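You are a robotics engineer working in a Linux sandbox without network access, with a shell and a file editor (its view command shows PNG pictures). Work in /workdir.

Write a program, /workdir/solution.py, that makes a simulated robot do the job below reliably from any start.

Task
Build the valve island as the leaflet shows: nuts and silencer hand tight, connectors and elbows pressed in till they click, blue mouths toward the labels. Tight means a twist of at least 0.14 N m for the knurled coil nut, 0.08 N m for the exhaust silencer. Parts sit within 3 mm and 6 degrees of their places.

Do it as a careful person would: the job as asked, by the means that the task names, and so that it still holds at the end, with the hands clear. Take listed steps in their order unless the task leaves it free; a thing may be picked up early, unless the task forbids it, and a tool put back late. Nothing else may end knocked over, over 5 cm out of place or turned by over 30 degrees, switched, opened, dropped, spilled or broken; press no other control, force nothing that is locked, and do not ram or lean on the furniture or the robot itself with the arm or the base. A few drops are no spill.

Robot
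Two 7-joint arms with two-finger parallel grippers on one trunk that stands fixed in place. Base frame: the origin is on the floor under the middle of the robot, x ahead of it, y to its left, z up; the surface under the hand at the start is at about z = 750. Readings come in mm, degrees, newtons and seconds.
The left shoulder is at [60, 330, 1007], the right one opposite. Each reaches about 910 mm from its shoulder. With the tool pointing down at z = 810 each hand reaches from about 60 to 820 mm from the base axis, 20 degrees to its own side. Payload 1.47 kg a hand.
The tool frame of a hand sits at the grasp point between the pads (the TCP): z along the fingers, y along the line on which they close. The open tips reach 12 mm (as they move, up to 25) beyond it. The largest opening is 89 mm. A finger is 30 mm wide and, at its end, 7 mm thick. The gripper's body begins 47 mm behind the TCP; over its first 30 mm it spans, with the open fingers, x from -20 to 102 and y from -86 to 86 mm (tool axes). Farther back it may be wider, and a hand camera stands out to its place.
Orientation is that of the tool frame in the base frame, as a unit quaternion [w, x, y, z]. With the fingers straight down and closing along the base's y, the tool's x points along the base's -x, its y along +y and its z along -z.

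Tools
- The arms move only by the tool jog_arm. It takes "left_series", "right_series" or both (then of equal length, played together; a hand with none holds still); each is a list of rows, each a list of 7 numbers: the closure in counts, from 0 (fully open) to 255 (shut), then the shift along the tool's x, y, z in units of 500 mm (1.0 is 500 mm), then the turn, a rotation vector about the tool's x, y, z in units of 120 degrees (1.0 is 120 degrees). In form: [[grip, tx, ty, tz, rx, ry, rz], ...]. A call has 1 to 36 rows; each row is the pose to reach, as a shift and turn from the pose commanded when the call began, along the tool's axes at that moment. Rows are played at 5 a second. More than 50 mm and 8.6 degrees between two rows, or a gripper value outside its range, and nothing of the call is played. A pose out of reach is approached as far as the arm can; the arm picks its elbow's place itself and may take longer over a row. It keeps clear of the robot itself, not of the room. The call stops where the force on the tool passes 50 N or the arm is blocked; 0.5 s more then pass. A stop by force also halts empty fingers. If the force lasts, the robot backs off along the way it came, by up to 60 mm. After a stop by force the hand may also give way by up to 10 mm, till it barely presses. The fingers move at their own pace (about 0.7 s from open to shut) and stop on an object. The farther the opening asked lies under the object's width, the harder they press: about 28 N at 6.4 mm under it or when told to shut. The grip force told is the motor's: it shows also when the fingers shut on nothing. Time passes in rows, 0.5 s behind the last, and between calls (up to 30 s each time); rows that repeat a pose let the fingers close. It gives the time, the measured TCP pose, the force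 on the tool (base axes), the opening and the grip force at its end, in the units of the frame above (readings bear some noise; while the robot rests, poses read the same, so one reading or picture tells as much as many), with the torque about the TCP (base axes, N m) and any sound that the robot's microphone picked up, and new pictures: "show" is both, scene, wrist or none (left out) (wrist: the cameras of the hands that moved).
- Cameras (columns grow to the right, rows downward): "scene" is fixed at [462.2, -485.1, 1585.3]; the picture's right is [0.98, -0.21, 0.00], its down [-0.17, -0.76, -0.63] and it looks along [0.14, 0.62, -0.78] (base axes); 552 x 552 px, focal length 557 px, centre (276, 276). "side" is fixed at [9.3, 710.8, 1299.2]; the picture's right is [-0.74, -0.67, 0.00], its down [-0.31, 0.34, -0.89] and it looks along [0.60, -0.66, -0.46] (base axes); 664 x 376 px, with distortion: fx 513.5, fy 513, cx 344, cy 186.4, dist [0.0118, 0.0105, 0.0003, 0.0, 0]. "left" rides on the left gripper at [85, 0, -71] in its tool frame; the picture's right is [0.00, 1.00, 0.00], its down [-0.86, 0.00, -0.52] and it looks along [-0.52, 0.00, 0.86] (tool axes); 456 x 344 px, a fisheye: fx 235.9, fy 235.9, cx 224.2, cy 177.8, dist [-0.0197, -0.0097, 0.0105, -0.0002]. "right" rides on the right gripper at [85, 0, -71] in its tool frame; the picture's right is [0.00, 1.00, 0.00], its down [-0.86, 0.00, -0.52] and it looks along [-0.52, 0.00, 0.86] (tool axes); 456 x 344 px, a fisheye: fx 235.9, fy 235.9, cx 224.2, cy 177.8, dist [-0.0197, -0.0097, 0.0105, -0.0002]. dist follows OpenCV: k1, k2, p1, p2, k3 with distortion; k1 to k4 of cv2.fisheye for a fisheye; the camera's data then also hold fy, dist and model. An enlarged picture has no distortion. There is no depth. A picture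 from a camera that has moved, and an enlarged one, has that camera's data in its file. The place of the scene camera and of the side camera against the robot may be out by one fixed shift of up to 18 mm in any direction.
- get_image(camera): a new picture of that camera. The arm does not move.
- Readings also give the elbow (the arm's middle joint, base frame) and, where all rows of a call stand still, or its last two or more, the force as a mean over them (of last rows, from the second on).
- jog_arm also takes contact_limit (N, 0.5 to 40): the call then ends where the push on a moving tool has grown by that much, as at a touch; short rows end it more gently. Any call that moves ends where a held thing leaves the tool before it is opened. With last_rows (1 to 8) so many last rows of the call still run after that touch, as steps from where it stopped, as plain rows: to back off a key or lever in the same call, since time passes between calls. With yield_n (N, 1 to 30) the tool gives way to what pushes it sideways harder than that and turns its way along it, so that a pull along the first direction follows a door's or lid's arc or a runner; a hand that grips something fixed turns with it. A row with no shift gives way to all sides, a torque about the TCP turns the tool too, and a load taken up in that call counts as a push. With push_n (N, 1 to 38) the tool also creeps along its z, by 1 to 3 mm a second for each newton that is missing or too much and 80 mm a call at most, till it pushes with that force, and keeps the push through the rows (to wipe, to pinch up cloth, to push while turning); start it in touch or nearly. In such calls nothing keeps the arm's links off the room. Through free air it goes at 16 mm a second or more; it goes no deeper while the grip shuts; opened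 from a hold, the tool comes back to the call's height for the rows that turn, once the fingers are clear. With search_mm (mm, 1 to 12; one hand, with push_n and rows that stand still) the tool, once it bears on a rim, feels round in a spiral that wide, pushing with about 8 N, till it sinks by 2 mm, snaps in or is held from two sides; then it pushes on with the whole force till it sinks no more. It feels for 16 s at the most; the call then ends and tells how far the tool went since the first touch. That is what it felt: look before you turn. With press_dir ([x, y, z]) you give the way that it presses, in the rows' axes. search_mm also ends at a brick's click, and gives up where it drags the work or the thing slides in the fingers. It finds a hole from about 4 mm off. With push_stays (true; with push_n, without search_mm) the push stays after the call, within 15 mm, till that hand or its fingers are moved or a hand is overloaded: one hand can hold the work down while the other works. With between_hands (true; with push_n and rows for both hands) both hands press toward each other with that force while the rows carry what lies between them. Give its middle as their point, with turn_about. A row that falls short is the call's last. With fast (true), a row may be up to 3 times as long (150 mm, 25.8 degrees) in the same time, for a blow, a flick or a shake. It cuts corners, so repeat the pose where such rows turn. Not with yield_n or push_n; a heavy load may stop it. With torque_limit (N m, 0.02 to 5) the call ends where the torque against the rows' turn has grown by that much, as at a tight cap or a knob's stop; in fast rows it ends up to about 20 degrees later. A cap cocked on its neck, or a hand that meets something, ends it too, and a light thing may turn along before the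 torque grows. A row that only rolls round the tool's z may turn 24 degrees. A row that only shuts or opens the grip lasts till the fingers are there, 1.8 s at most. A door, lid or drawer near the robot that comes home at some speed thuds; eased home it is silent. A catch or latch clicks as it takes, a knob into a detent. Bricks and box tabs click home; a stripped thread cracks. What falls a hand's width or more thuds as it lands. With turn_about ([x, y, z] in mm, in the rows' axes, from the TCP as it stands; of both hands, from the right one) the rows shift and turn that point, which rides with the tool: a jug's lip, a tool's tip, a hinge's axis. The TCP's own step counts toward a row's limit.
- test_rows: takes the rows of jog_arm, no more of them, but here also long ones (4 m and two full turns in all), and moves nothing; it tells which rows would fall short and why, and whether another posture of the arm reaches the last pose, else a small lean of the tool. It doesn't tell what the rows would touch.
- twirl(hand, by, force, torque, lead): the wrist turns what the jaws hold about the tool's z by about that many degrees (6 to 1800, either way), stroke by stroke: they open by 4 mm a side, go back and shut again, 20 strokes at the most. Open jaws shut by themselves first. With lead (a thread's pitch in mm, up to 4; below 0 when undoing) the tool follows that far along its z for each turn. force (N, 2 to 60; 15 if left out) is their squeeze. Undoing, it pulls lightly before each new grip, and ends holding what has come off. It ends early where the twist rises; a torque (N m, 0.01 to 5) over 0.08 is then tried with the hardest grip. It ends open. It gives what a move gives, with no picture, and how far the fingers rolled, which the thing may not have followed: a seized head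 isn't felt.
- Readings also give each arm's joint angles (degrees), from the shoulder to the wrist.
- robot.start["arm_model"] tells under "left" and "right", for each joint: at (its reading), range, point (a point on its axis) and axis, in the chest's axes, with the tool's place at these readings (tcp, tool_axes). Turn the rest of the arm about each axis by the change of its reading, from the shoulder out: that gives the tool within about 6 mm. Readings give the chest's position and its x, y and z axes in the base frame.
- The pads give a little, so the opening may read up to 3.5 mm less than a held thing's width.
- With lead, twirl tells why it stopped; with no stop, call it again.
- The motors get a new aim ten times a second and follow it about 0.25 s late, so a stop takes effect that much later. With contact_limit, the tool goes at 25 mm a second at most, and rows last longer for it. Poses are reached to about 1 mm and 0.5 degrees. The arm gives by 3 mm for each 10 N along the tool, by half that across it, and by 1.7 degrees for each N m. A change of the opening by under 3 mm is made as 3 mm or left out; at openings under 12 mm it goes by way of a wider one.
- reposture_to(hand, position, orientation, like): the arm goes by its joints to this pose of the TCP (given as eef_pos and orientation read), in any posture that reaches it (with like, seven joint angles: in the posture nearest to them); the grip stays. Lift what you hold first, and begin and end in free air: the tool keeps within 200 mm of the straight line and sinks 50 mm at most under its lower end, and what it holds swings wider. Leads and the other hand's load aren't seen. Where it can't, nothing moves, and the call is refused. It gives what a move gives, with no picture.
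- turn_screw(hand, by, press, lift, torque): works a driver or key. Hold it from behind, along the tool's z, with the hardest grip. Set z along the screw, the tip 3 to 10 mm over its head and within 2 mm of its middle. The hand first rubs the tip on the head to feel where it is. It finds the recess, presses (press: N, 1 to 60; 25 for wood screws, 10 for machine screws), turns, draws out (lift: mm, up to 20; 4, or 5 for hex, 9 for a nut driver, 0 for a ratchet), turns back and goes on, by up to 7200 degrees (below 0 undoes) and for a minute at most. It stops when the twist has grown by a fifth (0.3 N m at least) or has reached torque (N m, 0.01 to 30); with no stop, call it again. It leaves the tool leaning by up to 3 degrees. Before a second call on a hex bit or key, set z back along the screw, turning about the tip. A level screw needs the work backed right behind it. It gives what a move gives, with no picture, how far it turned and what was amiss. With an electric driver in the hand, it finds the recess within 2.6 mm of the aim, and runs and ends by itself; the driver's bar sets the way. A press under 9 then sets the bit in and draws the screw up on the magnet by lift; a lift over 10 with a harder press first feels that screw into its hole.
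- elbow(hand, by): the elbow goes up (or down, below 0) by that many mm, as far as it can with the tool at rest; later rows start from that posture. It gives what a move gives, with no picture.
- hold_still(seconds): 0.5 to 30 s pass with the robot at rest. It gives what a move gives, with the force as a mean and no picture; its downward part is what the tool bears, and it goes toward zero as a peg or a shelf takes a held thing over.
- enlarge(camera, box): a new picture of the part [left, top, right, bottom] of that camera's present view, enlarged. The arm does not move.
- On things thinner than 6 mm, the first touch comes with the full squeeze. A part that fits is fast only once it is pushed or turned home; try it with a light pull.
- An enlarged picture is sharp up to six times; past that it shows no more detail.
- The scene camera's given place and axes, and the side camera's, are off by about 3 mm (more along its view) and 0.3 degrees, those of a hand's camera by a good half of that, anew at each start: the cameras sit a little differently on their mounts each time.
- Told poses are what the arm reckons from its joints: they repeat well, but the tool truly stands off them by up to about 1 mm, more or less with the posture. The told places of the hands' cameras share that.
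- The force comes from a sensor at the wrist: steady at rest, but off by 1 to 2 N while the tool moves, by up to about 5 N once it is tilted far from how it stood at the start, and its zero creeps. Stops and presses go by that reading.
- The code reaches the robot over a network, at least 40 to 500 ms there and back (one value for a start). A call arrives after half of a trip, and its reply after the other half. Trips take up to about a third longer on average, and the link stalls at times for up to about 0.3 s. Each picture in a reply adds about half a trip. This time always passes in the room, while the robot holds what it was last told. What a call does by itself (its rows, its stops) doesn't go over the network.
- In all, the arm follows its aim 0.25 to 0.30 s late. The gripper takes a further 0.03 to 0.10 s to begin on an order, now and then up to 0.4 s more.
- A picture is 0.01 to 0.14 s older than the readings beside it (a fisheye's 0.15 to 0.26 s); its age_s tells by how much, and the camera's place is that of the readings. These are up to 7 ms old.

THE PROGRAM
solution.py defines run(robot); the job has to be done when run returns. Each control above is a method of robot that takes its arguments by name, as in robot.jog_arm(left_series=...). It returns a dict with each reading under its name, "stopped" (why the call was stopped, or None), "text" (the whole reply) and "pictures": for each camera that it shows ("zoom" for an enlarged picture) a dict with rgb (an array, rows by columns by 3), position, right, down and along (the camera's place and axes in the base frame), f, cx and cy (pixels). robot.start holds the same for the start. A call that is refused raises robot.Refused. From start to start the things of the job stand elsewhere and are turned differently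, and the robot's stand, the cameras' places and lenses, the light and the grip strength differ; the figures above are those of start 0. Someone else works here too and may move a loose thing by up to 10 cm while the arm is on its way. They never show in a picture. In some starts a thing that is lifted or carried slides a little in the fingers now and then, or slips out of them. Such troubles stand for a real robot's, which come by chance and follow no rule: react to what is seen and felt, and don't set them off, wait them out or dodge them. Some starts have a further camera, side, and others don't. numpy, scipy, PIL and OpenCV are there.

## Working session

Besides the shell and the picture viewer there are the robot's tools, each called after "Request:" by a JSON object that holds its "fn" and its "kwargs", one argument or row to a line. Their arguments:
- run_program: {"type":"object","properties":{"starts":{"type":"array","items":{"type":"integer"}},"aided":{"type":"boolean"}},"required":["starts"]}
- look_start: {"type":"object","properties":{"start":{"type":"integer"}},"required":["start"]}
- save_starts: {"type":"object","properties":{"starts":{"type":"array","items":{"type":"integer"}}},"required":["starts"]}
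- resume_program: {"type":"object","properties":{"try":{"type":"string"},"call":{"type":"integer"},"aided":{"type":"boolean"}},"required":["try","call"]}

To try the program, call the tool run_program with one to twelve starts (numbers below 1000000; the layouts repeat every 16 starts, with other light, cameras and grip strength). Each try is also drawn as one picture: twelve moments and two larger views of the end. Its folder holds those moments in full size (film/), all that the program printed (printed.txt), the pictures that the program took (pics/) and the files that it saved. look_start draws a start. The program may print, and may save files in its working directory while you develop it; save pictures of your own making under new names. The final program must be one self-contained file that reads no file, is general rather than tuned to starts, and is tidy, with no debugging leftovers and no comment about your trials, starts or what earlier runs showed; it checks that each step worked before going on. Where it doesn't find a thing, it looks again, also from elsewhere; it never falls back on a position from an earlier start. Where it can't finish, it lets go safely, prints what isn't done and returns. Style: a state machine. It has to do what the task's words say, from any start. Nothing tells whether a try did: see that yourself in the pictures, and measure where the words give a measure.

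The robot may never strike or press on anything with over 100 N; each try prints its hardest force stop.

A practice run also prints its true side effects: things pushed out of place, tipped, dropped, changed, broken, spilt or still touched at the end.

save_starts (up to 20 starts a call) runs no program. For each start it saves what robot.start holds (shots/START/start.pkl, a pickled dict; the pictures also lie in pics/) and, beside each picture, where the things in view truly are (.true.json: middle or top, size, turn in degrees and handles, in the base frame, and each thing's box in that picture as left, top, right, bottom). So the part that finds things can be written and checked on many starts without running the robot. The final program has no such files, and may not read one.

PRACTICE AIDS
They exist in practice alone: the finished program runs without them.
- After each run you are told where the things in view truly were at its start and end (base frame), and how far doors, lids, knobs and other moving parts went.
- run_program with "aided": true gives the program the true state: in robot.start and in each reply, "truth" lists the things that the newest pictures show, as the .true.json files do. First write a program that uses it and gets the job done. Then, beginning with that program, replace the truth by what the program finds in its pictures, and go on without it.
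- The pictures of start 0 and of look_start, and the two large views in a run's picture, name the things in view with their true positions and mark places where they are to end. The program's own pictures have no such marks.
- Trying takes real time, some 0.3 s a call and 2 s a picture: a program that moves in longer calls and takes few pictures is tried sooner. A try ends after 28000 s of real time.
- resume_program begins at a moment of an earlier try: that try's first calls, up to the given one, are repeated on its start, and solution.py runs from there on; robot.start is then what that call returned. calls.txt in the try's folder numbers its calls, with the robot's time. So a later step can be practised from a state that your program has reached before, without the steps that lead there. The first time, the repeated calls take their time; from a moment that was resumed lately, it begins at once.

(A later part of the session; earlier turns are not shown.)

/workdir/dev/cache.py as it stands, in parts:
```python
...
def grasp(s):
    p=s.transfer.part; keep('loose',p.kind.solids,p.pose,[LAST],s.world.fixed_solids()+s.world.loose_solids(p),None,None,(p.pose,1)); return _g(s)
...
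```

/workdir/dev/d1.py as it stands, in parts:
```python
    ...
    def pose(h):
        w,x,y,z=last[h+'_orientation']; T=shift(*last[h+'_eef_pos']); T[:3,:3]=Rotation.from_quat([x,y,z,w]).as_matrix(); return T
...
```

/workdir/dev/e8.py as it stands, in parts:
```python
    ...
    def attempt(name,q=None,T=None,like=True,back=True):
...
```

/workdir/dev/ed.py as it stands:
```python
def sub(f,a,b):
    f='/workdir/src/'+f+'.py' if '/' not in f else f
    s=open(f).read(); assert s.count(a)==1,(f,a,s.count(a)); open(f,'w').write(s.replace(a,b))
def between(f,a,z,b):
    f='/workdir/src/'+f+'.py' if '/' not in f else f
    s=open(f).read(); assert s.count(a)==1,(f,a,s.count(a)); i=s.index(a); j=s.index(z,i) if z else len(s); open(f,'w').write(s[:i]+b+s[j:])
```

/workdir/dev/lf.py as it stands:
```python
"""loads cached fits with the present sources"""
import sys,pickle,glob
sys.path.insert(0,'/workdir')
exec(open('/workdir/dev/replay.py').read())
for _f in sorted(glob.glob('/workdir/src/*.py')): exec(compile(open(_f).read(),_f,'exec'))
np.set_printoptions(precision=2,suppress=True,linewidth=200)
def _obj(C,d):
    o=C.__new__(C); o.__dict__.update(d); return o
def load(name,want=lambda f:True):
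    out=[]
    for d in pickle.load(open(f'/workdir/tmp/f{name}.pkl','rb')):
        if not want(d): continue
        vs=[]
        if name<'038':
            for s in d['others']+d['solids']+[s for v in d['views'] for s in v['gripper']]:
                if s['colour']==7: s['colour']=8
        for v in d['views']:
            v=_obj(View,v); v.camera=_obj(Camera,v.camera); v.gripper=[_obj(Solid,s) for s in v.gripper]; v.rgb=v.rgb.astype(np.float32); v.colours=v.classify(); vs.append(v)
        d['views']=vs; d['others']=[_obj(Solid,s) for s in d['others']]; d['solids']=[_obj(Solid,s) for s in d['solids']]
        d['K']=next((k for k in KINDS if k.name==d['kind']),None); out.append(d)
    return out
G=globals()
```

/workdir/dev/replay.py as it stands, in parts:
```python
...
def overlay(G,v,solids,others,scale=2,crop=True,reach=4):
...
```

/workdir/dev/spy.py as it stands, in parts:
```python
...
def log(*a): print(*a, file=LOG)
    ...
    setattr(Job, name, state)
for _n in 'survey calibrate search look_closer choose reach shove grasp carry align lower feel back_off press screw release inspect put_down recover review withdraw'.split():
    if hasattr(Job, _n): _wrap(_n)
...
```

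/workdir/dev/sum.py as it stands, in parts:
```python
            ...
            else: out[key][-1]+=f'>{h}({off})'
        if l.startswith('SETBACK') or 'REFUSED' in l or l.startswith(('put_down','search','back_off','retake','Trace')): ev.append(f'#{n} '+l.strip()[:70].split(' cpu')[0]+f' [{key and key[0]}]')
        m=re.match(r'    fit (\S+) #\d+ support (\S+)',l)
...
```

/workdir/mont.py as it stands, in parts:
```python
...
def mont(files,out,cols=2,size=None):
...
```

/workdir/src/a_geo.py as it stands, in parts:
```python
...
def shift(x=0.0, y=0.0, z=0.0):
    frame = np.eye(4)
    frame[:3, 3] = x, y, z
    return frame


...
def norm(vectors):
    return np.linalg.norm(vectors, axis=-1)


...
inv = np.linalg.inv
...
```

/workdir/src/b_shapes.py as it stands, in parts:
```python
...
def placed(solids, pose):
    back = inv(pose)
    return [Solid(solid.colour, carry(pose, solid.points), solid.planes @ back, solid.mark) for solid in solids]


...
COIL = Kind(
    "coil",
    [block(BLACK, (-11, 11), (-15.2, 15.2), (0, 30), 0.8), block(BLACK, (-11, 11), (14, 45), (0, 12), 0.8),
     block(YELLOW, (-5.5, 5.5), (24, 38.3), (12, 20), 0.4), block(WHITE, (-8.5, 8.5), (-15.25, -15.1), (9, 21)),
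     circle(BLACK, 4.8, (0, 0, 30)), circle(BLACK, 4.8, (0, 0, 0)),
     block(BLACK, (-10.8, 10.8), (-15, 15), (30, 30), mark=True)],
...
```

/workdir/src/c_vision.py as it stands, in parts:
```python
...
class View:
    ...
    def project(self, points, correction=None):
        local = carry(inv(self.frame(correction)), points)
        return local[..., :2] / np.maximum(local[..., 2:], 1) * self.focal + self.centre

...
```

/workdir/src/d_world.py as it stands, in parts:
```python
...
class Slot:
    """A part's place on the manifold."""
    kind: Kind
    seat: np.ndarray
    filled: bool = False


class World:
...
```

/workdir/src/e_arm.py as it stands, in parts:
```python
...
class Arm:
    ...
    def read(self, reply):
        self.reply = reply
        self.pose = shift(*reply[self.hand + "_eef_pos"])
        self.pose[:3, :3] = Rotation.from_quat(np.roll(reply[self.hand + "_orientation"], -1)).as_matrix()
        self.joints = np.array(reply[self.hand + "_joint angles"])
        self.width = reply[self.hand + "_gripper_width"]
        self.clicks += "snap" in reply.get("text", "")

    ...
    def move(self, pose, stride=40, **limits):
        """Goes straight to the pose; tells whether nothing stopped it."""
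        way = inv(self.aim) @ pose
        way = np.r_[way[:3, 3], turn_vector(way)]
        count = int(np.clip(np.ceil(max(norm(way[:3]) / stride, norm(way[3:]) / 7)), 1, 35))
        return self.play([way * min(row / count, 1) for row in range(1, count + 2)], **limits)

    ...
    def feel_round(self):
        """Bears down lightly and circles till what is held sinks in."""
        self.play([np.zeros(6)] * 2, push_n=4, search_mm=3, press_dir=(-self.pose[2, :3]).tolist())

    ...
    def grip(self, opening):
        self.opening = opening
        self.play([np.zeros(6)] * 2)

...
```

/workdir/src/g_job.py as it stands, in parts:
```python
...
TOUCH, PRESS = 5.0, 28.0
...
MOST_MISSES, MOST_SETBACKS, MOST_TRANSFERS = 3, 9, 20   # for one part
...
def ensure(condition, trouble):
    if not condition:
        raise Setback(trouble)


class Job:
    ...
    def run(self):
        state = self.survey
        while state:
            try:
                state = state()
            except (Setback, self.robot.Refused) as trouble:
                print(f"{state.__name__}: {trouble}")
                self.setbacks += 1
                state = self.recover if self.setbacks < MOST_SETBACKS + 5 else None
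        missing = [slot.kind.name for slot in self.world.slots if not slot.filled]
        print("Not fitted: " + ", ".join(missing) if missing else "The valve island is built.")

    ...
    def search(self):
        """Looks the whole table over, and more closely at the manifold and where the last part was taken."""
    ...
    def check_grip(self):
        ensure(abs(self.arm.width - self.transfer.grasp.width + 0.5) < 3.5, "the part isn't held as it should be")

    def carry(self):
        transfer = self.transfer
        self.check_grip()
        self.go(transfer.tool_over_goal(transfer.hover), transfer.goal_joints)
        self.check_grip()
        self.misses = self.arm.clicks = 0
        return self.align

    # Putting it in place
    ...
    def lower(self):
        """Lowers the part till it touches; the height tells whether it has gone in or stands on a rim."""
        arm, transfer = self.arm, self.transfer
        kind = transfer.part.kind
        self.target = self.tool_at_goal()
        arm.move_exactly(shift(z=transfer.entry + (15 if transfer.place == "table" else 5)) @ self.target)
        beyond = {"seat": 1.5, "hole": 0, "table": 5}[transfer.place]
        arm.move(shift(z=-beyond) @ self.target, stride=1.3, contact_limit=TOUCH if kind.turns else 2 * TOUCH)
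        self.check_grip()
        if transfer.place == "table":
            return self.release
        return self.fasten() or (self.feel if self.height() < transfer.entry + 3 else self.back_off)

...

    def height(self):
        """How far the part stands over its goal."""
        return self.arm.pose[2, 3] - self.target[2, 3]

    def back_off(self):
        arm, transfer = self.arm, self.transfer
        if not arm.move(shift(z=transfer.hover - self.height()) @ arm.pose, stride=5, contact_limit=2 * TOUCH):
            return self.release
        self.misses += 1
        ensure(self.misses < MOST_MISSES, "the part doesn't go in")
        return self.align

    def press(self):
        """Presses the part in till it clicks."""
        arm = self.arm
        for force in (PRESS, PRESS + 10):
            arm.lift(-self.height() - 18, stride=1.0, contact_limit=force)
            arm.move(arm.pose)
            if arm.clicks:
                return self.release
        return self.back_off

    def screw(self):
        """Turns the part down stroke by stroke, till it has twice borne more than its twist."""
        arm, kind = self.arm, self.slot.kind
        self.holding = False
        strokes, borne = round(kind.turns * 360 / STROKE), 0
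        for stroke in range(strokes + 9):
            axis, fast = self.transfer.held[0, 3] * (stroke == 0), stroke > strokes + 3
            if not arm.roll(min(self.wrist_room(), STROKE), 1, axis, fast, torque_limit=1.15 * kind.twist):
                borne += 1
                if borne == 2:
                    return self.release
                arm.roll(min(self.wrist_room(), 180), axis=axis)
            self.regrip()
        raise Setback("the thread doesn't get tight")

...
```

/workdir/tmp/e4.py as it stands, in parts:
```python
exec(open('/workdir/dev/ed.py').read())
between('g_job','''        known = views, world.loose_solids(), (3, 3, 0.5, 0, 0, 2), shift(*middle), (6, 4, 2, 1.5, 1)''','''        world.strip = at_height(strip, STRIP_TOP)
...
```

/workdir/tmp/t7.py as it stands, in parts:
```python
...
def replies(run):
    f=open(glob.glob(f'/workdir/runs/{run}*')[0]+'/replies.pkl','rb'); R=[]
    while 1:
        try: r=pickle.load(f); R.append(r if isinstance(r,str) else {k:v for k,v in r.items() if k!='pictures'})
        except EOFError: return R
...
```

View /workdir/runs/041_start158/film.png

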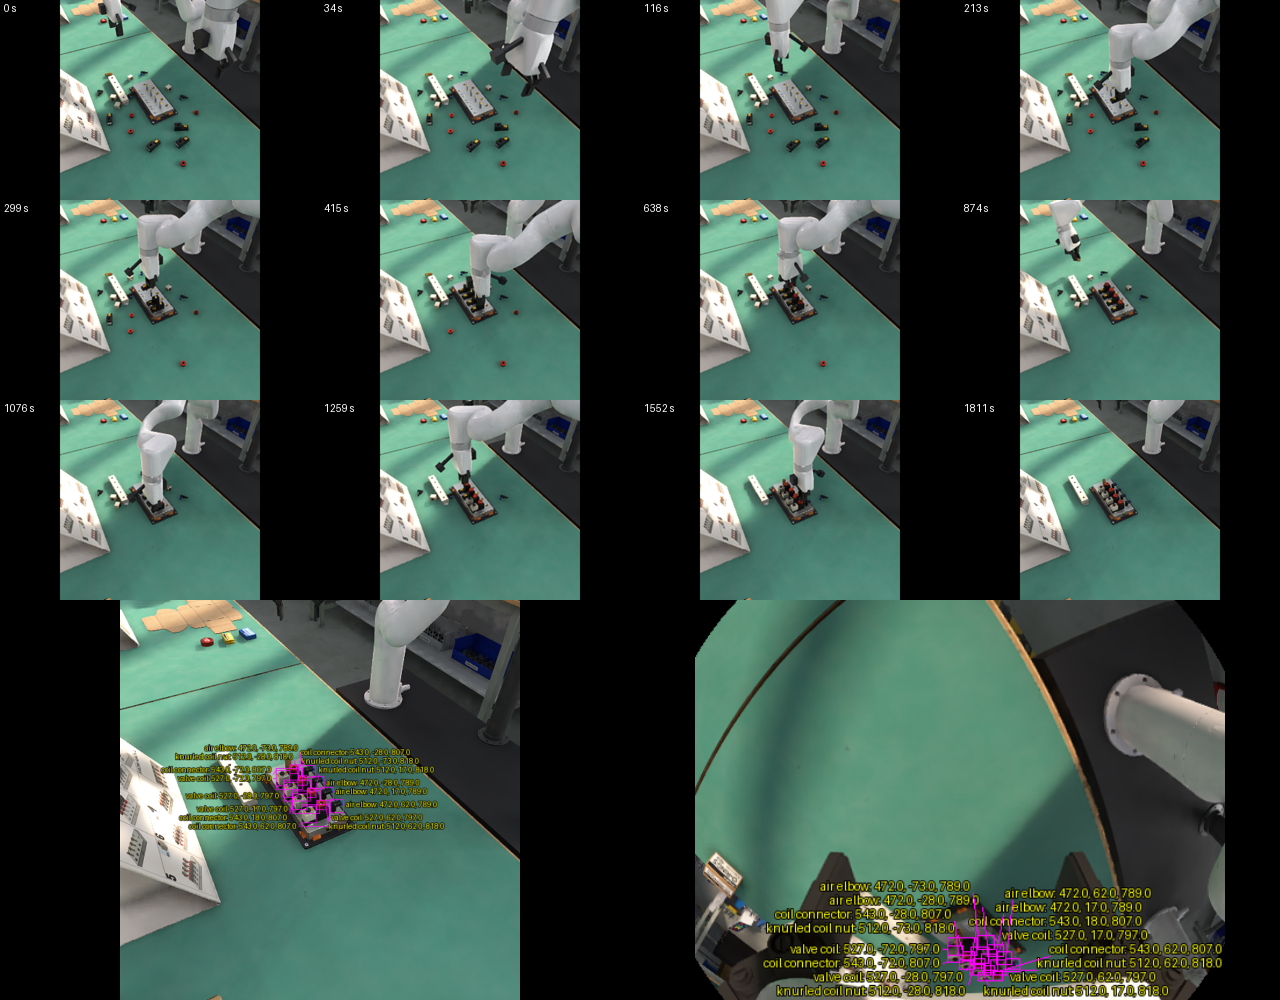

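```bash
cd /workdir && python3 dev/sum.py 039 037 | grep -o 'elbo seat[^|]*'; cat > tmp/t32.py <<'EOF'
import re,sys,glob
for d in sorted(sum((glob.glob(f'/workdir/runs/{r}*') for r in sys.argv[2:]),[])):
    L=open(d+'/log.txt').read().split('\n'); on=False; print(d)
    for l in L:
        if l.startswith('grasp'):
            on=re.search(sys.argv[1],l)
            if on: print('\n ',re.sub(r'cpu\d+','',l)[:75],re.search(r'pen\d+',l)[0],end=' ')
        elif on and l.startswith('    fit measure'): print(re.sub(r'\s+',' ',l[16:]).replace('support ','').replace('moved ',''),end=' ')
        elif on and 'TRUTH' in l and 'goal' in l: print(re.sub(r'\s+',' ',l),end=' ')
        elif on and l.startswith('    height'): print(re.sub(r'\s+',' ',l).replace('height','h'),end='')
        elif l.startswith(('release','press')): on=False
    print()
EOF
python3 tmp/t32.py 'elbow.*seat' 039_start116 039_start124 041 | cut -c1-330
```

```text
elbo seat r14.6>1.5(-0.3,0.2) r14.7>1.2(-0.,-0.5) r1.3 r14.9>1.8(-0.6,-0.2) 
elbo seat r1.2 r0.8 r1.0 r14.3>1.1(0.1,-0.8) 
elbo seat l15.6>1.4(0.6,0.3) r14.0>1.3(-0.6,-0.8) r14.7>1.4(-0.3,0.) r14.4>1.4(-0.9,0.4) 
elbo seat r13.4>0.4(0.,-0.3) r14.1>1.0(-0.1,0.) r1.4 r14.4>0.9(-0.2,0.) 
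elbo seat l14.5>1.2(-0.7,0.1) r14.4>1.3(-1.4,0.9) r1.4 r1.3 
/workdir/runs/039_start116

  grasp t1457  left elbow [637.8   5.6 776. ] up[0. 0. 1.] -> seat [480.9 161 pen0 hold #718 0.95 [-1. -0.2 0. ] [-0. 0. -0.2] seat #718 0.72 [ 0.3 -0.8 -0.4] [0. 0. 0.6]  TRUTH [472.0, 161.0, 826.0] yaw -90.0 tilt 1 z [806.0, 846.0] vs [474. 161.2 825.5] goal [481.2 160.7 768.6] -89.8  h 15.6 off [ 0.6 -0.6] h 1.4 off [0.6 0.3]
  grasp t1544  right elbow [624.6 -26.8 776. ] up[0. 0. 1.] -> seat [481.  11 pen0 hold #760 0.95 [ 0.1 -0.3 -0.1] [ 0. -0. 0.1] seat #760 0.76 [-2.6 0.8 -0.1] [ 0. 0. -0.2]  TRUTH [475.0, 115.0, 825.0] yaw -90.0 tilt 0 z [805.0, 845.0] vs [473.5 115.1 825.1] goal [478.4 116.4 768.9] -89.9  h 14.0 off [0.1 0.1] h 1.3 off [-0.6 -
  grasp t1660  right elbow [ 636.9 -113.4  776. ] up[0. 0. 1.] -> seat [478.4 pen0 hold #820 0.95 [ 1.8 -0.2 0.1] [ 0. 0. -0.2] seat #820 0.73 [-0.2 0.4 -0.3] [ 0. 0. -0.1]  TRUTH [471.0, 71.0, 825.0] yaw -90.0 tilt 0 z [805.0, 845.0] vs [469.3 71.1 825. ] goal [478.2 71.7 768.7] -90.0  h 14.7 off [0.1 0. ] h 1.4 off [-0.3 0. ]
  grasp t1775  right elbow [ 636.9 -114.   776. ] up[0. 0. 1.] -> seat [478.1 pen0 hold #880 0.94 [ 1.7 -0.1 0.1] [-0. 0. 0.1] seat #880 0.73 [ 0.2 0. -0.3] [ 0. 0. -0.1]  TRUTH [471.0, 26.0, 825.0] yaw -90.0 tilt 0 z [805.0, 845.0] vs [468.6 26.2 825.3] goal [478.3 26.6 768.7] -90.1  h 14.4 off [-0.4 0.2] h 1.4 off [-0.9 0.4]
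/workdir/runs/039_start124

  grasp t1345  left elbow [723.9  51.8 776. ] up[0. 0. 1.] -> seat [580.5 211 pen135 hold #704 0.96 [0.6 0.4 0. ] [-0. 0. -0.3] seat #704 0.81 [-0.4 0.4 -0.3] [0. 0. 0.3]  TRUTH [573.0, 212.0, 826.0] yaw -90.0 tilt 0 z [806.0, 846.0] vs [572.1 211.8 825.7] goal [580.1 211.9 768.7] -89.7  h 14.5 off [-0.3 0.2] h 1.2 off [-0.7 0.1
  grasp t1423  right elbow [721.3 -68.4 776. ] up[0. 0. 1.] -> seat [580.3 16 pen135 hold #746 0.95 [0.2 0.6 0.2] [-0. -0. -0.1] seat #746 0.80 [-0.2 0.1 -0.6] [0. 0. 0.1]  TRUTH [573.0, 167.0, 826.0] yaw -90.0 tilt 0 z [806.0, 846.0] vs [572.2 166.9 825.4] goal [580.1 166.9 768.4] -89.6  h 14.4 off [-0.3 0.1] h 1.3 off [-1.4 0.
  grasp t1524  right elbow [723.2 -70.  776. ] up[0. 0. 1.] -> seat [579.8 12 pen335 hold #794 0.71 [0.3 0.2 0.1] [-0. -0. -0.2] seat #794 0.85 [ 1.2 -0.7 -0.2] [ 0. 0. -0.1]  TRUTH [571.0, 123.0, 825.0] yaw -89.0 tilt 0 z [805.0, 845.0] vs [572.3 122.1 825.2] goal [581. 121.6 768.8] -89.7  h 1.4 off [0.5 0. ]
  grasp t1650  right elbow [723.2 -70.3 776. ] up[0. 0. 1.] -> seat [581.1  7 pen335 hold #859 0.68 [ 0.2 -0.1 0.2] [ 0. 0. -0.1] seat #859 0.84 [-0.2 0.3 -0.2] [ 0. 0. -0.1]  TRUTH [572.0, 77.0, 825.0] yaw -89.0 tilt 0 z [805.0, 845.0] vs [573.4 76.3 825.1] goal [580.9 76.7 768.8] -89.8  h 1.3 off [0.4 0.1]
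/workdir/runs/041_start145

  grasp t1258  right elbow [638.2 -93.2 776. ] up[0. 0. 1.] -> seat [480.7  6 pen0 
  grasp t1392  right elbow [ 637.8 -216.3  776. ] up[0. 0. 1.] -> seat [480.7 pen0 hold #794 0.96 [ 1. -0.5 0.2] [ 0. -0. 0.1] seat #794 0.65 [-0.6 -1. -0.7] [ 0. 0. -0.]  h 15.4 off [-0.2 0.1] h 1.9 off [-1.1 -0. ]
  grasp t1505  right elbow [638.2 -92.3 776. ] up[0. 0. 1.] -> seat [480.   1 pen0 hold #858 0.96 [ 0.6 -0.5 0.1] [ 0. -0. 0.1] seat #858 0.76 [-0.3 0.2 -0.4] [ 0. 0. -0.2]  h 14.5 off [ 0.1 -0.1] h 1.3 off [-1.3 0.3]
  grasp t1618  right elbow [ 622.8 -135.6  776. ] up[0. 0. 1.] -> seat [479.  pen200 hold #918 0.71 [-0. 0. 0.1] [ 0. -0. 0.5] seat #918 0.80 [ 0.6 0.8 -0.7] [0. 0. 0.]  h 1.5 off [ 0.3 -0. ]
  grasp t1718  right elbow [ 637.4 -215.   776. ] up[0. 0. 1.] -> seat [479.3 pen0 hold #977 0.95 [ 0.6 -0.5 -1.4] [-0. -0. 0.1] seat #977 0.75 [-0.2 -0.9 -0.3] [0. 0. 0.]  h 13.8 off [-0.6 -0.2] h 0.9 off [-1.1 0.4]
/workdir/runs/041_start147

  grasp t1275  right elbow [ 721.3 -217.5  776. ] up[0. 0. 1.] -> seat [581.1 pen0 hold #763 0.94 [-0.2 0.2 -0. ] [-0. 0. 0.] seat #763 0.69 [-1.1 0.2 -0.2] [0. 0. 0.3]  h 14.3 off [-0. 0.3] h 1.3 off [-0.8 0.2]
  grasp t1364  right elbow [ 722.8 -218.4  776. ] up[0. 0. 1.] -> seat [579.4 pen200 hold #807 0.81 [-0.1 -0.1 0.1] [-0. 0. 0.] seat #807 0.77 [ 0.6 0. -0.2] [ 0. 0. -0.2]  h 1.5 off [0.5 0.2]
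  grasp t1466  right elbow [ 729.4 -168.1  776. ] up[0. 0. 1.] -> seat [580.3 pen0 hold #867 0.96 [0.5 0.5 0.2] [ 0. -0. -0.1] seat #867 0.73 [-1. 0. -0.2] [ 0. 0. -0.1]  h 14.1 off [-0.3 0.3] h 1.3 off [-0.5 0.2]
  grasp t1565  right elbow [ 736.8 -213.8  776. ] up[0. 0. 1.] -> seat [579.1 pen0 hold #927 0.96 [1.2 0.3 0.1] [-0. 0. 0.1] seat #927 0.75 [ 0.1 0.2 -0.3] [ 0. 0. -0.]  h 14.9 off [-0.1 0. ] h 6.7 off [-2.8 -1.3] h 6.6 off [-3.1 -1.7]
/workdir/runs/041_start158

  grasp t1430  right elbow [ 638.5 -217.2  776. ] up[0. 0. 1.] -> seat [481.7 pen0 hold #738 0.95 [-0.7 0.5 -0. ] [0. 0. 0.] seat #738 0.77 [-1.7 0.3 0.2] [0. 0. 0.3]  h 13.7 off [-0.3 -0.1] h 1.4 off [-1. -0.8]
  grasp t1520  right elbow [ 638.8 -216.6  776. ] up[0. 0. 1.] -> seat [479.8 pen0 hold #787 0.95 [-0.4 0.1 -0. ] [ 0. 0. -0.2] seat #787 0.80 [ 0.1 -0.3 -0.1] [ 0. 0. -0.1]  h 14.8 off [0.1 0.1] h 1.3 off [-0.7 -0.3]
  grasp t1629  right elbow [ 638.5 -216.9  776. ] up[0. 0. 1.] -> seat [479.8 pen0 hold #847 0.94 [-0.4 0.5 -0.1] [ 0. 0. -0.3] seat #847 0.78 [-0.1 -0. 0.2] [ 0. 0. -0.1]  h 14.2 off [-0.3 0.3] h 1.2 off [-0.9 0.2]
  grasp t1752  right elbow [ 638.6 -217.5  776. ] up[0. 0. 1.] -> seat [480.  pen0 hold #913 0.93 [-0.3 0.6 -0. ] [0. 0. 0.2] seat #913 0.77 [-0.4 -0. 0.3] [ 0. 0. -0.]  h 14.5 off [ 0.4 -0.3] h 1.6 off [-0.2 0.1]
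/workdir/runs/041_start159

  grasp t1177  right elbow [ 623.1 -268.   776. ] up[0. 0. 1.] -> seat [481.2 pen200 hold #686 0.79 [-0.6 -0.3 0. ] [-0. 0. -0.1] seat #686 0.78 [-0.8 -0.4 -0.3] [ 0. 0. -0.2]  h 1.5 off [0.1 0.4]
  grasp t1271  right elbow [ 622.9 -267.6  776. ] up[0. 0. 1.] -> seat [480.7 pen200 hold #744 0.80 [ 0.4 -0.2 0.2] [ 0. -0. -0.1] seat #744 0.77 [ 0.1 0. -0.5] [0. 0. 0.1]  h 1.6 off [0.4 0.3]
  grasp t1372  right elbow [ 638.  -143.7  776. ] up[0. 0. 1.] -> seat [480.7 pen0 hold #806 0.94 [ 0.6 -1.3 0.1] [0. 0. 0.1] seat #806 0.70 [-0.1 -1.1 -0.5] [0. 0. 0.1]  h 14.9 off [-0.4 0.1] h 1.7 off [-0.9 -0.6]
  grasp t1470  right elbow [ 622.7 -268.3  776. ] up[0. 0. 1.] -> seat [ 480. pen200 hold #863 0.83 [ 0.1 -0. 0.1] [-0. -0. -0.1] seat #863 0.76 [ 0.3 0.8 -0.3] [ 0. 0. -0.]  h 14.3 off [0.1 0. ] h 1.7 off [-0.8 -0.4]
```

```bash
cd /workdir && for r in 145 147 158 159; do awk '/^grasp/{k=$5" "$(NF-4)} /^[a-z]/{st=$1} /fit measure_seat/{if($5<0.55) print FILENAME, k, st, $3,$5}' runs/041_start$r/log.txt; done; sed -n '/#680 /,/#706 /p' runs/041_start145/log.txt | cut -c1-260
```

```text
runs/041_start145/log.txt connector [543.3 align #509 0.48
runs/041_start145/log.txt connector [543.3 inspect #517 0.41
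runs/041_start145/log.txt connector [543.3 align #549 0.54
runs/041_start145/log.txt connector [543.3 inspect #557 0.39
runs/041_start145/log.txt connector [542.8 inspect #614 0.40
runs/041_start145/log.txt connector [542.7 align #662 0.53
runs/041_start145/log.txt connector [542.7 inspect #670 0.41
runs/041_start147/log.txt connector [642.7 inspect #581 0.41
runs/041_start147/log.txt connector [643.3 align #614 0.52
runs/041_start147/log.txt connector [643.3 inspect #622 0.41
runs/041_start147/log.txt connector [643.1 inspect #665 0.41
runs/041_start147/log.txt connector [643.2 align #717 0.52
runs/041_start147/log.txt connector [643.2 inspect #725 0.39
runs/041_start158/log.txt connector [542.6 align #530 0.53
runs/041_start158/log.txt connector [542.6 align #530 0.50
runs/041_start158/log.txt connector [542.6 inspect #538 0.40
runs/041_start158/log.txt connector [543.7 align #597 0.44
runs/041_start158/log.txt connector [543.7 inspect #605 0.39
runs/041_start158/log.txt connector [542.5 inspect #645 0.41
runs/041_start158/log.txt connector [542.3 inspect #704 0.37
runs/041_start159/log.txt connector [543.5 inspect #518 0.41
runs/041_start159/log.txt connector [543.1 inspect #557 0.41
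runs/041_start159/log.txt connector [542.9 inspect #596 0.42
runs/041_start159/log.txt connector 543.1 inspect #653 0.40
    #680 jog l t1230 r3 [ 689.7 -132.9  796.9] F[-0.1, -0.6, -0.3] M0.0 w29.1/27.8 J[42, 70, 0, 43, -31, 55, -107] {'contact_limit': 12} 
carry t1230 cpu62  
    #681 jog l t1231 r2 [ 688.7 -133.   829.2] F[0.1, -0.6, -0.4] M0.01 w29.1/28.4 J[42, 66, 0, 44, -31, 57, -108]  
    #682 reposture_to REFUSED it found no way there; nothing moved
    #683 jog l t1233 r3 [669.2 -92.7 819. ] F[0.1, -0.2, -0.2] M-0.03 w29.1/27.7 J[32, 62, 10, 48, -16, 62, -106]  
    #684 jog l t1235 r2 [646.3 -78.6 835.9] F[0.6, 0.1, 0.3] M-0.04 w29.1/27.7 J[21, 58, 19, 54, -1, 65, -102]  
    #685 jog l t1237 r3 [634.9 -78.  884. ] F[0.8, 0.6, 0.4] M-0.06 w29.1/27.5 J[10, 55, 26, 61, 18, 66, -101]  
    #686 jog l t1238 r3 [643.1 -73.1 963.2] F[1.0, 1.1, 1.0] M-0.07 w29.1/27.9 J[-2, 52, 36, 67, 36, 64, -100]  
    #687 jog l t1240 r3 [642.9 -74.4 825.3] F[1.3, 0.8, 1.1] M-0.12 w29.1/28.0 J[0, 64, 35, 68, 36, 57, -110]  
align t1240 cpu63  
    fit measure_hold #689 support 0.84 moved [-1.2 -0.2 -0.2] [ 0.  -0.  -0.3]
    fit align #689 support 0.98 moved [-0.3  0.8 -0.9] [0.  0.  0.1]
     goal [629.8 -92.1 764.1] 74.9
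lower t1242 cpu63  
    #690 jog l t1243 r2 [642.8 -72.8 810.3] F[1.2, 1.0, 1.0] M-0.1 w29.1/28.0 J[0, 66, 35, 68, 35, 56, -111]  
    #691 jog l t1246 r5 [642.9 -72.6 798.1] F[1.1, 1.0, 0.9] M-0.08 w29.1/27.8 J[0, 67, 35, 67, 35, 56, -112] {'contact_limit': 10.0} 
    height -0.1 off [0.3 0.2]
release t1246 cpu63  
    #692 jog l t1248 r2 [642.9 -72.6 798.1] F[1.3, 0.9, 1.1] M-0.11 w36.9/0.0 J[0, 67, 35, 67, 35, 56, -112]  
    #693 jog l t1249 r2 [642.5 -72.6 848.1] F[1.2, 1.2, 1.0] M-0.1 w36.9/0.1 J[-1, 62, 36, 69, 35, 58, -109]  
choose t1249 cpu63  
reach t1249 cpu63 right elbow [637.1 -94.  776. ] up[0. 0. 1.] -> seat [480.7  62.1 769. ] pen0 
    #694 rep l t1252 r4 [ 305.   444.3 1017.1] F[0.0, -0.4, -0.1] M-0.03 w36.9/0.1 J[-25, -42, 0, 144, 0, 78, -108]  
    #695 jog r t1254 r2 [ 305.  -444.  1017.7] F[0.9, 0.6, -1.2] M0.01 w22.0/0.1 J[-24, -42, 0, 144, 0, 78, 29]  
    #696 rep r t1256 r3 [632.6 -91.8 862.9] F[0.4, 0.3, -1.3] M0.0 w22.0/0.2 J[22, 35, 0, 86, 0, 59, 38]  
grasp t1258 cpu64 right elbow [638.2 -93.2 776. ] up[0. 0. 1.] -> seat [480.7  62.1 769. ] pen0 
    #699 jog r t1260 r2 [633.8 -92.  847.6] F[0.9, 0.2, -1.1] M0.01 w22.0/0.0 J[22, 36, 1, 87, -1, 57, 33]  
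    #700 jog r t1263 r3 [633.8 -92.1 803.2] F[1.0, 0.5, -0.8] M0.01 w22.0/0.0 J[22, 40, 1, 88, -1, 52, 33] {'contact_limit': 5.0} 
    #701 jog r t1264 r3 [633.8 -92.2 803.3] F[0.9, 0.0, -0.5] M0.01 w14.0/28.4 J[22, 40, 1, 88, -1, 52, 33]  
    #702 jog r t1266 r4 [633.6 -92.  821.6] F[1.1, 0.1, -1.4] M0.0 w14.0/27.8 J[22, 38, 1, 88, -1, 54, 33] {'contact_limit': 12} 
carry t1266 cpu64  
    #703 jog r t1267 r3 [633.7 -91.9 862.5] F[0.8, 0.2, -1.2] M0.0 w14.0/27.6 J[22, 35, 1, 86, -1, 59, 33]  
    #704 rep r t1270 r5 [572.8 -16.9 878.1] F[0.6, 0.7, -0.9] M0.01 w0.0/23.0 J[33, 30, -2, 91, 1, 59, -39]  stopped (right hand): the held thing left the tool; the commanded pose
SETBACK carry the arm was stopped on its way
recover t1270 cpu64  
    #705 jog r t1271 r2 [573.8 -17.6 878.1] F[0.9, 0.1, -1.1] M0.0 w22.0/0.0 J[33, 30, -2, 91, 1, 59, -39]  
    #706 jog r t1272 r2 [574.7 -18.4 890.2] F[1.0, 0.0, -1.2] M0.0 w22.0/0.0 J[32, 29, -2, 90, 1, 60, -39] {'contact_limit': 28.0} 
```

```bash
cd /workdir && sed -n '/#927 /,/^review/p' runs/041_start147/log.txt | cut -c1-260; sed -n '/#228 /,/#234 /p' runs/041_start147/log.txt | cut -c1-260; grep -n 'search_mm' -A0 runs/041_start147/calls.txt | tail -3 | cut -c1-300
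```

```text
    fit measure_hold #927 support 0.96 moved [1.2 0.3 0.1] [-0.   0.   0.1]
    fit measure_seat #927 support 0.75 moved [ 0.1  0.2 -0.3] [ 0.  0. -0.]
     goal [579.3 -72.5 768.7] -90.0
lower t1581 cpu90  
    #928 jog r t1583 r3 [577.3 -72.7 837.6] F[0.4, 0.6, 0.2] M-0.02 w14.1/27.8 J[24, 29, 3, 100, -2, 51, -153]  
    #929 jog r t1585 r9 [577.3 -72.8 830.6] F[0.0, 0.3, 0.2] M-0.01 w14.1/28.1 J[24, 29, 3, 100, -2, 51, -153] {'contact_limit': 10.0} stopped in row 11 (right hand): CONTACT now lies on the row's line, as
    height 14.9 off [-0.1  0. ]
feel t1585 cpu90  
    #930 jog r t1592 r35 [574.6 -74.1 822.4] F[0.6, 1.5, 0.6] M-0.02 w14.1/27.7 J[24, 28, 3, 105, -2, 44, -152] {'search_mm': 3} stopped in row 2 (right hand): it sank and bears again, or is held fro
    height 6.7 off [-2.8 -1.3]
feel t1592 cpu90  
    #931 jog r t1598 r25 [574.3 -74.5 822.3] F[1.5, 2.0, 1.2] M-0.02 w14.1/27.6 J[23, 28, 4, 106, -2, 44, -152] {'search_mm': 3} stopped in row 2 (right hand): it sank and bears again, or is held fro
    height 6.6 off [-3.1 -1.7]
back_off t1598 cpu90  
    #932 jog r t1599 r6 [574.  -75.  822.4] F[1.0, 1.4, 1.5] M-0.02 w14.1/27.9 J[23, 28, 4, 106, -2, 44, -152] {'contact_limit': 10.0} stopped in row 3 (right hand): CONTACT now lies on the row's line, as 
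release t1599 cpu90  
    #933 jog r t1600 r4 [574.6 -74.5 822.2] F[0.6, 0.6, 0.5] M-0.02 w21.6/0.0 J[23, 28, 4, 105, -2, 44, -152]  
    #934 jog r t1602 r3 [574.  -74.4 872.7] F[0.3, 1.2, 0.1] M-0.03 w21.6/0.0 J[22, 23, 5, 103, -2, 51, -152]  
inspect t1602 cpu90  
    fit measure_seat #936 support 0.75 moved [-0.3 -1.1 -0.2] [0. 0. 0.]
    fit sits_well #936 support 0.92 moved [ 0.1 -0.1  0.8] [ 0.   0.1 -0.2]
    
choose t1604 cpu90  
review t1604 cpu90  
```

```bash
cd /workdir && cat > dev/txt.py <<'EOF'
"""txt.py run a b : the replies' words from call a to b"""
import sys,pickle,glob
f=open(glob.glob(f'/workdir/runs/{sys.argv[1]}*')[0]+'/replies.pkl','rb'); a,b=map(int,sys.argv[2:4])
for n in range(b+1):
    r=pickle.load(f)
    if n>=a:
        if isinstance(r,str): print(n,r); continue
        h=sys.argv[4] if len(sys.argv)>4 else 'right'; o='left' if h=='right' else 'right'
        print(n,' | '.join(l for l in r['text'].split('\n') if not l.startswith((o,'chest',h+'_joint',h+'_elbow')))[:700])
EOF
python3 dev/txt.py 041_start147 928 934; echo; python3 dev/txt.py 041_start147 868 873; grep -h -B1 -A1 'search_mm' runs/041_start1{45,58,59}/log.txt | grep -v '^--' | cut -c1-150 | head -60
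```

```text
928 time: 1582.7 | right_eef_pos: [577.3, -72.7, 837.6] | right_orientation: [-0.002, -0.003, 1.0, 0.0] | right_force: [0.4, 0.6, 0.2] | right_wrist_torque: [-0.07, 0.04, -0.02] | right_gripper_width: 14.1 | right_gripper_force: 27.8 | right joints allow a turn about the tool's z of: [360.0, -50.0]
929 time: 1585.4 | right_eef_pos: [577.3, -72.8, 830.6] | right_orientation: [-0.002, -0.003, 1.0, 0.0] | right_force: [0.0, 0.3, 0.2] | right_wrist_torque: [-0.01, -0.01, -0.01] | right_gripper_width: 14.1 | right_gripper_force: 28.1 | right joints allow a turn about the tool's z of: [360.0, -50.0] | stopped in row 11 (right hand): the force on the tool changed by as much as was asked; the commanded pose now lies on the row's line, as far along as the tool got
930 time: 1592.3 | right_eef_pos: [574.6, -74.1, 822.4] | right_orientation: [0.021, 0.0, 1.0, 0.012] | right_force: [0.6, 1.5, 0.6] | right_mean force: [-1.33, 0.2, 3.69] | right_wrist_torque: [-0.14, 0.08, -0.02] | right_gripper_width: 14.1 | right_gripper_force: 27.7 | right joints allow a turn about the tool's z of: [360.0, -50.0] | the right tool went since the first touch: [-3.2, -1.5, -8.8] | stopped in row 2 (right hand): it sank and bears again, or is held from two sides; the commanded pose is now the measured one
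931 time: 1597.7 | right_eef_pos: [574.3, -74.5, 822.3] | right_orientation: [0.023, 0.001, 1.0, 0.015] | right_force: [1.5, 2.0, 1.2] | right_mean force: [0.16, 1.34, 4.38] | right_wrist_torque: [-0.1, 0.11, -0.02] | right_gripper_width: 14.1 | right_gripper_force: 27.6 | right joints allow a turn about the tool's z of: [360.0, -50.0] | the right tool went since the first touch: [-0.3, -0.4, -0.2] | stopped in row 2 (right hand): it sank and bears again, or is held from two sides; the commanded pose is now the measured one
932 time: 1598.9 | right_eef_pos: [574.0, -75.0, 822.4] | right_orientation: [0.023, 0.001, 1.0, 0.014] | right_force: [1.0, 1.4, 1.5] | right_wrist_torque: [-0.12, 0.14, -0.02] | right_gripper_width: 14.1 | right_gripper_force: 27.9 | right joints allow a turn about the tool's z of: [360.0, -50.0] | stopped in row 3 (right hand): the force on the tool changed by as much as was asked; the commanded pose now lies on the row's line, as far along as the tool got
933 time: 1600.2 | right_eef_pos: [574.6, -74.5, 822.2] | right_orientation: [0.023, 0.001, 1.0, 0.014] | right_force: [0.6, 0.6, 0.5] | right_mean force: [0.61, 0.7, 0.49] | right_wrist_torque: [-0.07, 0.06, -0.02] | right_gripper_width: 21.6 | right_gripper_force: 0.0 | right joints allow a turn about the tool's z of: [360.0, -50.0]
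934 time: 1602.0 | right_eef_pos: [574.0, -74.4, 872.7] | right_orientation: [0.023, 0.001, 1.0, 0.014] | right_force: [0.3, 1.2, 0.1] | right_wrist_torque: [-0.14, 0.01, -0.03] | right_gripper_width: 21.6 | right_gripper_force: 0.0 | right joints allow a turn about the tool's z of: [360.0, -30.0]

868 time: 1481.5 | right_eef_pos: [577.3, -28.0, 836.8] | right_orientation: [0.001, 0.001, 1.0, -0.001] | right_force: [-0.1, 0.7, 0.5] | right_wrist_torque: [-0.08, -0.04, 0.0] | right_gripper_width: 14.1 | right_gripper_force: 27.6 | right joints allow a turn about the tool's z of: [360.0, -50.0]
869 time: 1484.5 | right_eef_pos: [576.8, -27.8, 830.1] | right_orientation: [0.001, 0.001, 1.0, -0.001] | right_force: [-0.1, 0.7, 0.3] | right_wrist_torque: [-0.09, -0.03, -0.01] | right_gripper_width: 14.1 | right_gripper_force: 27.5 | right joints allow a turn about the tool's z of: [360.0, -50.0] | stopped in row 12 (right hand): the force on the tool changed by as much as was asked; the commanded pose now lies on the row's line, as far along as the tool got
870 time: 1488.9 | right_eef_pos: [576.6, -27.9, 817.3] | right_orientation: [0.003, 0.002, 1.0, 0.003] | right_force: [0.3, 0.6, 1.0] | right_mean force: [-0.32, 0.44, 2.67] | right_wrist_torque: [-0.12, -0.01, -0.01] | right_gripper_width: 14.1 | right_gripper_force: 27.7 | right joints allow a turn about the tool's z of: [360.0, -50.0] | the right tool went since the first touch: [-0.4, -0.1, -13.0] | stopped in row 2 (right hand): it sank and bears again, or is held from two sides; the commanded pose is now the measured one
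871 time: 1493.1 | right_eef_pos: [576.8, -28.1, 816.2] | right_orientation: [0.002, 0.002, 1.0, 0.004] | right_force: [1.1, 1.6, 0.9] | right_wrist_torque: [-0.17, 0.14, -0.01] | right_gripper_width: 14.1 | right_gripper_force: 27.6 | right joints allow a turn about the tool's z of: [360.0, -50.0] | heard: snap | stopped in row 18 (right hand): the force on the tool changed by as much as was asked; the commanded pose now lies on the row's line, as far along as the tool got
872 time: 1494.1 | right_eef_pos: [576.8, -28.1, 816.2] | right_orientation: [0.001, 0.001, 1.0, 0.004] | right_force: [1.3, 1.1, 0.8] | right_wrist_torque: [-0.16, 0.16, 0.06] | right_gripper_width: 14.1 | right_gripper_force: 27.9 | right joints allow a turn about the tool's z of: [360.0, -50.0]
873 time: 1495.4 | right_eef_pos: [576.4, -28.3, 815.8] | right_orientation: [0.004, 0.001, 1.0, 0.007] | right_force: [0.3, 0.7, 0.2] | right_mean force: [0.51, 0.79, 0.43] | right_wrist_torque: [-0.08, 0.02, 0.0] | right_gripper_width: 21.6 | right_gripper_force: 0.2 | right joints allow a turn about the tool's z of: [360.0, -50.0]
feel t154 cpu27  
    #87 jog r t165 r21 [511.7  62.2 817.9] F[0.4, 0.8, 0.1] M0.01 w22.0/28.0 J[42, 33, -1, 97, -2, 48, 44] {'search_mm': 3} stopped in row 2 (right ha
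    height 1.0 off [-1.5  0.6]
feel t1413 cpu77  
    #797 jog r t1418 r26 [476.4  61.6 817.4] F[0.2, -0.3, -0.2] M0.0 w14.0/27.8 J[40, 30, 4, 103, -2, 48, -135] {'search_mm': 3} stopped in row 2 (rig
    height 1.9 off [-1.1 -0. ]
feel t1528 cpu82  
    #861 jog r t1536 r32 [475.8  17.1 817.3] F[0.4, -0.3, 0.6] M0.01 w14.0/27.8 J[38, 24, 3, 111, -3, 45, -137] {'search_mm': 3} stopped in row 2 (rig
    height 1.3 off [-1.3  0.3]
feel t1740 cpu93  
    #980 jog r t1747 r26 [476.  -72.7 815.3] F[1.1, 0.2, -0.9] M0.0 w14.0/28.8 J[30, 16, 2, 124, -2, 40, -147] {'search_mm': 3} stopped in row 2 (righ
    height 0.9 off [-1.1  0.4]
feel t1453 cpu212  
    #741 jog r t1459 r24 [475.6  60.6 817.4] F[0.6, 1.0, 0.9] M-0.01 w14.1/28.1 J[40, 29, 4, 104, -2, 46, -135] {'search_mm': 3} stopped in row 2 (rig
    height 1.4 off [-1.  -0.8]
feel t1543 cpu216  
    #790 jog r t1548 r22 [475.6  16.2 817.3] F[0.4, -0.3, 0.9] M-0.01 w14.1/28.0 J[36, 24, 4, 112, -2, 44, -139] {'search_mm': 3} stopped in row 2 (ri
    height 1.3 off [-0.7 -0.3]
feel t1651 cpu221  
    #850 jog r t1658 r27 [475.2 -28.4 817.2] F[1.1, 0.3, 0.5] M0.0 w14.1/27.7 J[33, 20, 3, 118, -3, 42, -141] {'search_mm': 3} stopped in row 2 (right
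    height 1.2 off [-0.9  0.2]
feel t1775 cpu230  
    #916 jog r t1779 r12 [476.  -73.6 817.6] F[0.2, 0.6, 1.0] M-0.01 w14.1/28.0 J[28, 16, 4, 124, -2, 40, -148] {'search_mm': 3} stopped in row 2 (rig
    height 1.6 off [-0.2  0.1]
feel t229 cpu33  
    #129 jog r t244 r38 [513.1 -78.4 817.5] F[-0.1, -0.4, 0.3] M-0.02 w22.0/27.6 J[30, 20, -1, 117, 0, 42, 28] {'search_mm': 3} stopped in row 2 (righ
    height -0.1 off [-0.1 -0.3]
feel t1393 cpu76  
    #809 jog r t1397 r19 [476.9 -78.  817.4] F[-1.2, 0.6, -0.2] M-0.02 w14.1/27.8 J[29, 15, 2, 125, 0, 39, -149] {'search_mm': 3} stopped in row 2 (ri
    height 1.7 off [-0.9 -0.6]
feel t1487 cpu80  
    #866 jog r t1494 r25 [ 476.6 -123.1  817. ] F[-1.0, 0.5, 0.5] M-0.02 w14.1/28.1 J[26, 12, 0, 130, 0, 37, 27] {'search_mm': 3} stopped in row 2 (ri
    height 1.7 off [-0.8 -0.4]
```

```bash
cd /workdir && cat > tmp/e5.py <<'EOF'
exec(open('/workdir/dev/ed.py').read())
sub('d_world','''    filled: bool = False
''','''    filled: bool = False
    fast: bool = False    # its part has clicked, or borne its twist
''')
sub('g_job','''        missing = [slot.kind.name for slot in self.world.slots if not slot.filled]
        print("Not fitted: " + ", ".join(missing) if missing else "The valve island is built.")''',
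'''        faults = [f"{slot.kind.name} {'not fast' if slot.filled else 'not in place'}" for slot in self.world.slots
                  if not (slot.filled and (slot.fast or slot.kind is COIL))]
        print("Not done: " + ", ".join(faults) if faults else "The valve island is built.")''')
between('g_job','''        return self.fasten() or (self.feel if self.height() < transfer.entry + 3''','''    def height(self):''','''        return self.next_step(self.height() < transfer.entry + 3)

    def feel(self):
        """Feels round for the hole, again on each ledge that the part comes down on."""
        before = self.height()
        self.arm.feel_round()
        self.check_grip()
        return self.next_step(self.height() < before - 2)

    def next_step(self, hopeful):
        """The state that suits the height at which the part bears."""
        if self.transfer.place == "seat" and self.height() <= self.slot.kind.bite:
            return self.fasten
        if self.transfer.place == "hole" and self.height() <= 2.5:
            return self.release
        return self.feel if hopeful else self.back_off

''')
between('g_job','''    def back_off(self):''','''    def press(self):''','''    def back_off(self):
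        """Draws the part out for another attempt."""
        arm, transfer = self.arm, self.transfer
        self.misses += 1
        if not arm.move(shift(z=transfer.hover - self.height()) @ arm.pose, stride=5, contact_limit=2 * TOUCH):
            return self.unjam if transfer.place == "seat" and self.misses <= MOST_MISSES else self.release
        ensure(self.misses < MOST_MISSES, "the part doesn't go in")
        return self.align

    def unjam(self):
        """Lets a part that has jammed in its seat settle, and takes it again with the hand straight over the seat."""
        arm = self.arm
        arm.grip(self.transfer.grasp.opening)
        arm.move(shift(z=max(self.height(), 1)) @ self.target, stride=2)
        arm.grip(0)
        self.check_grip()
        arm.move(self.target, stride=1.3, contact_limit=TOUCH)
        return self.fasten

    def fasten(self):
        kind = self.slot.kind
        return self.press if kind.clicks else self.screw if kind.turns else self.release

''')
sub('g_job','''            if arm.clicks:
                return self.release''','''            if arm.clicks:
                self.slot.fast = True
                return self.release''')
sub('g_job','''                if borne == 2:
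                    return self.release''','''                if borne == 2:
                    self.slot.fast = True
                    return self.release''')
sub('g_job','''        self.misses = self.arm.clicks = 0
''','''        self.misses = self.arm.clicks = 0
        self.slot.fast = False
''')
sub('/workdir/dev/spy.py','back_off press','back_off unjam press')
sub('/workdir/dev/sum.py',"'retake'","'unjam'")
EOF
python3 tmp/e5.py; cat dev/cache.py tmp/t22.py; (python3 dev/cache.py 041_start145; python3 dev/cache.py 041_start159) 2>&1 | tail -3
```

```text
"""cache.py run : replays a run and keeps its fits (and the close looks at loose parts) in tmp/f<run>.pkl"""
exec(open('/workdir/dev/replay.py').read())
G=globals(); name=sys.argv[1]
d=glob.glob(f'/workdir/runs/{name}*')[0]; os.chdir('/workdir/tmp')
exec(compile(open(d+'/solution.py').read(),d+'/solution.py','exec'),G)
OUT=[]
def sv(v): return dict(v.__dict__,camera=copy.deepcopy(v.camera.__dict__),gripper=[s.__dict__ for s in v.gripper],colours=None,rgb=np.uint8(np.clip(v.rgb+.5,0,255)))
def keep(who,solids,pose,views,others,spread,about,out):
    OUT.append(dict(who=who,n=SPY.n,solids=[s.__dict__ for s in solids],pose=pose,views=[sv(v) for v in views],others=[s.__dict__ for s in others],spread=spread,about=about,out=out,
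      truth=getattr(SPY,'last_truth',None),kind=next((k.name for k in KINDS if k.solids is solids),None),filled=[s.filled for s in JOB.world.slots],manifold=JOB.world.manifold,
      place=JOB.transfer and JOB.transfer.place,grasp=JOB.transfer and JOB.transfer.grasp.__dict__,hand=JOB.arm.hand,mount=JOB.arm.camera.mount))
inner=_fit
def hook(solids,pose,views,others,spread,about=None,*a,**k):
    out=inner(solids,pose,views,others,spread,about,*a,**k); who=sys._getframe(2).f_code.co_name
    if who not in('identify','update','locate'): keep(who,solids,pose,views,others,spread,about,out)
    return out
_fit=hook
_look=Arm.look
def look(s,*a):
    global LAST; LAST=_look(s,*a); return LAST
Arm.look=look
_g=Job.grasp
def grasp(s):
    p=s.transfer.part; keep('loose',p.kind.solids,p.pose,[LAST],s.world.fixed_solids()+s.world.loose_solids(p),None,None,(p.pose,1)); return _g(s)
Job.grasp=grasp
try: run(Fake(d,10**6))
except Done: pass
pickle.dump(OUT,open(f'/workdir/tmp/f{name}.pkl','wb')); print(len(OUT))
exec(open('/workdir/dev/lf.py').read())
F=load(sys.argv[1],lambda d:d['who']==sys.argv[2] and d['kind']==sys.argv[3])
ims=[]
for d in F:
    v=d['views'][0]; K=d['K']
    print(d['n'],d['hand'],round(d['out'][1],2))
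    im=overlay(G,v,placed(K.solids,d['out'][0]),d['others'],3,crop=False); c=(v.project(carry(d['out'][0],K.middle))+.5)*3
    ims.append(cv2.getRectSubPix(im,(700,700),tuple(map(float,c))))
mont(ims,'/workdir/tmp/m.png',4,450)
454
The valve island is built.
412
```

```bash
cd /workdir && cat > tmp/t33.py <<'EOF'
exec(open('/workdir/dev/lf.py').read())
ims=[]
for run in ('041_start145','041_start159'):
  F=load(run,lambda d:d['who']=='measure_hold' and d['kind']=='elbow' and d['place']=='seat')
  for d in F:
    v=d['views'][0]; K=d['K']; pose=d['out'][0]
    print(d['n'],d['hand'],round(d['out'][1],2),'eye in part',carry(inv(pose),v.eye), 'px/mm',v.focal/norm(v.eye-pose[:3,3]))
    im=overlay(G,v,placed(K.solids,pose),d['others'],4,crop=False); c=(v.project(carry(pose,K.middle))+.5)*4
    ims.append(cv2.getRectSubPix(im,(900,900),tuple(map(float,c))))
mont([ims[i] for i in (0,1,2,4,6,7)],'/workdir/tmp/m.png',3,620)
EOF
python3 tmp/t33.py
```

```text
794 right 0.96 eye in part [ -0.85 -90.59 119.08] px/mm 3.2495042005509887
858 right 0.96 eye in part [ -1.04 -90.19 119.36] px/mm 3.2539589941063647
918 right 0.71 eye in part [  0.19  84.26 119.19] px/mm 3.3961359254008423
977 right 0.95 eye in part [ -1.11 -89.75 117.91] px/mm 3.284936398008667
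686 right 0.79 eye in part [ -0.56  82.07 116.37] px/mm 3.4684864730670015
744 right 0.8 eye in part [ -0.37  82.1  116.08] px/mm 3.5083222800471177
806 right 0.94 eye in part [  0.58 -87.52 116.77] px/mm 3.3357922798362947
863 right 0.83 eye in part [ -0.47  81.41 116.03] px/mm 3.4971680099522207
```

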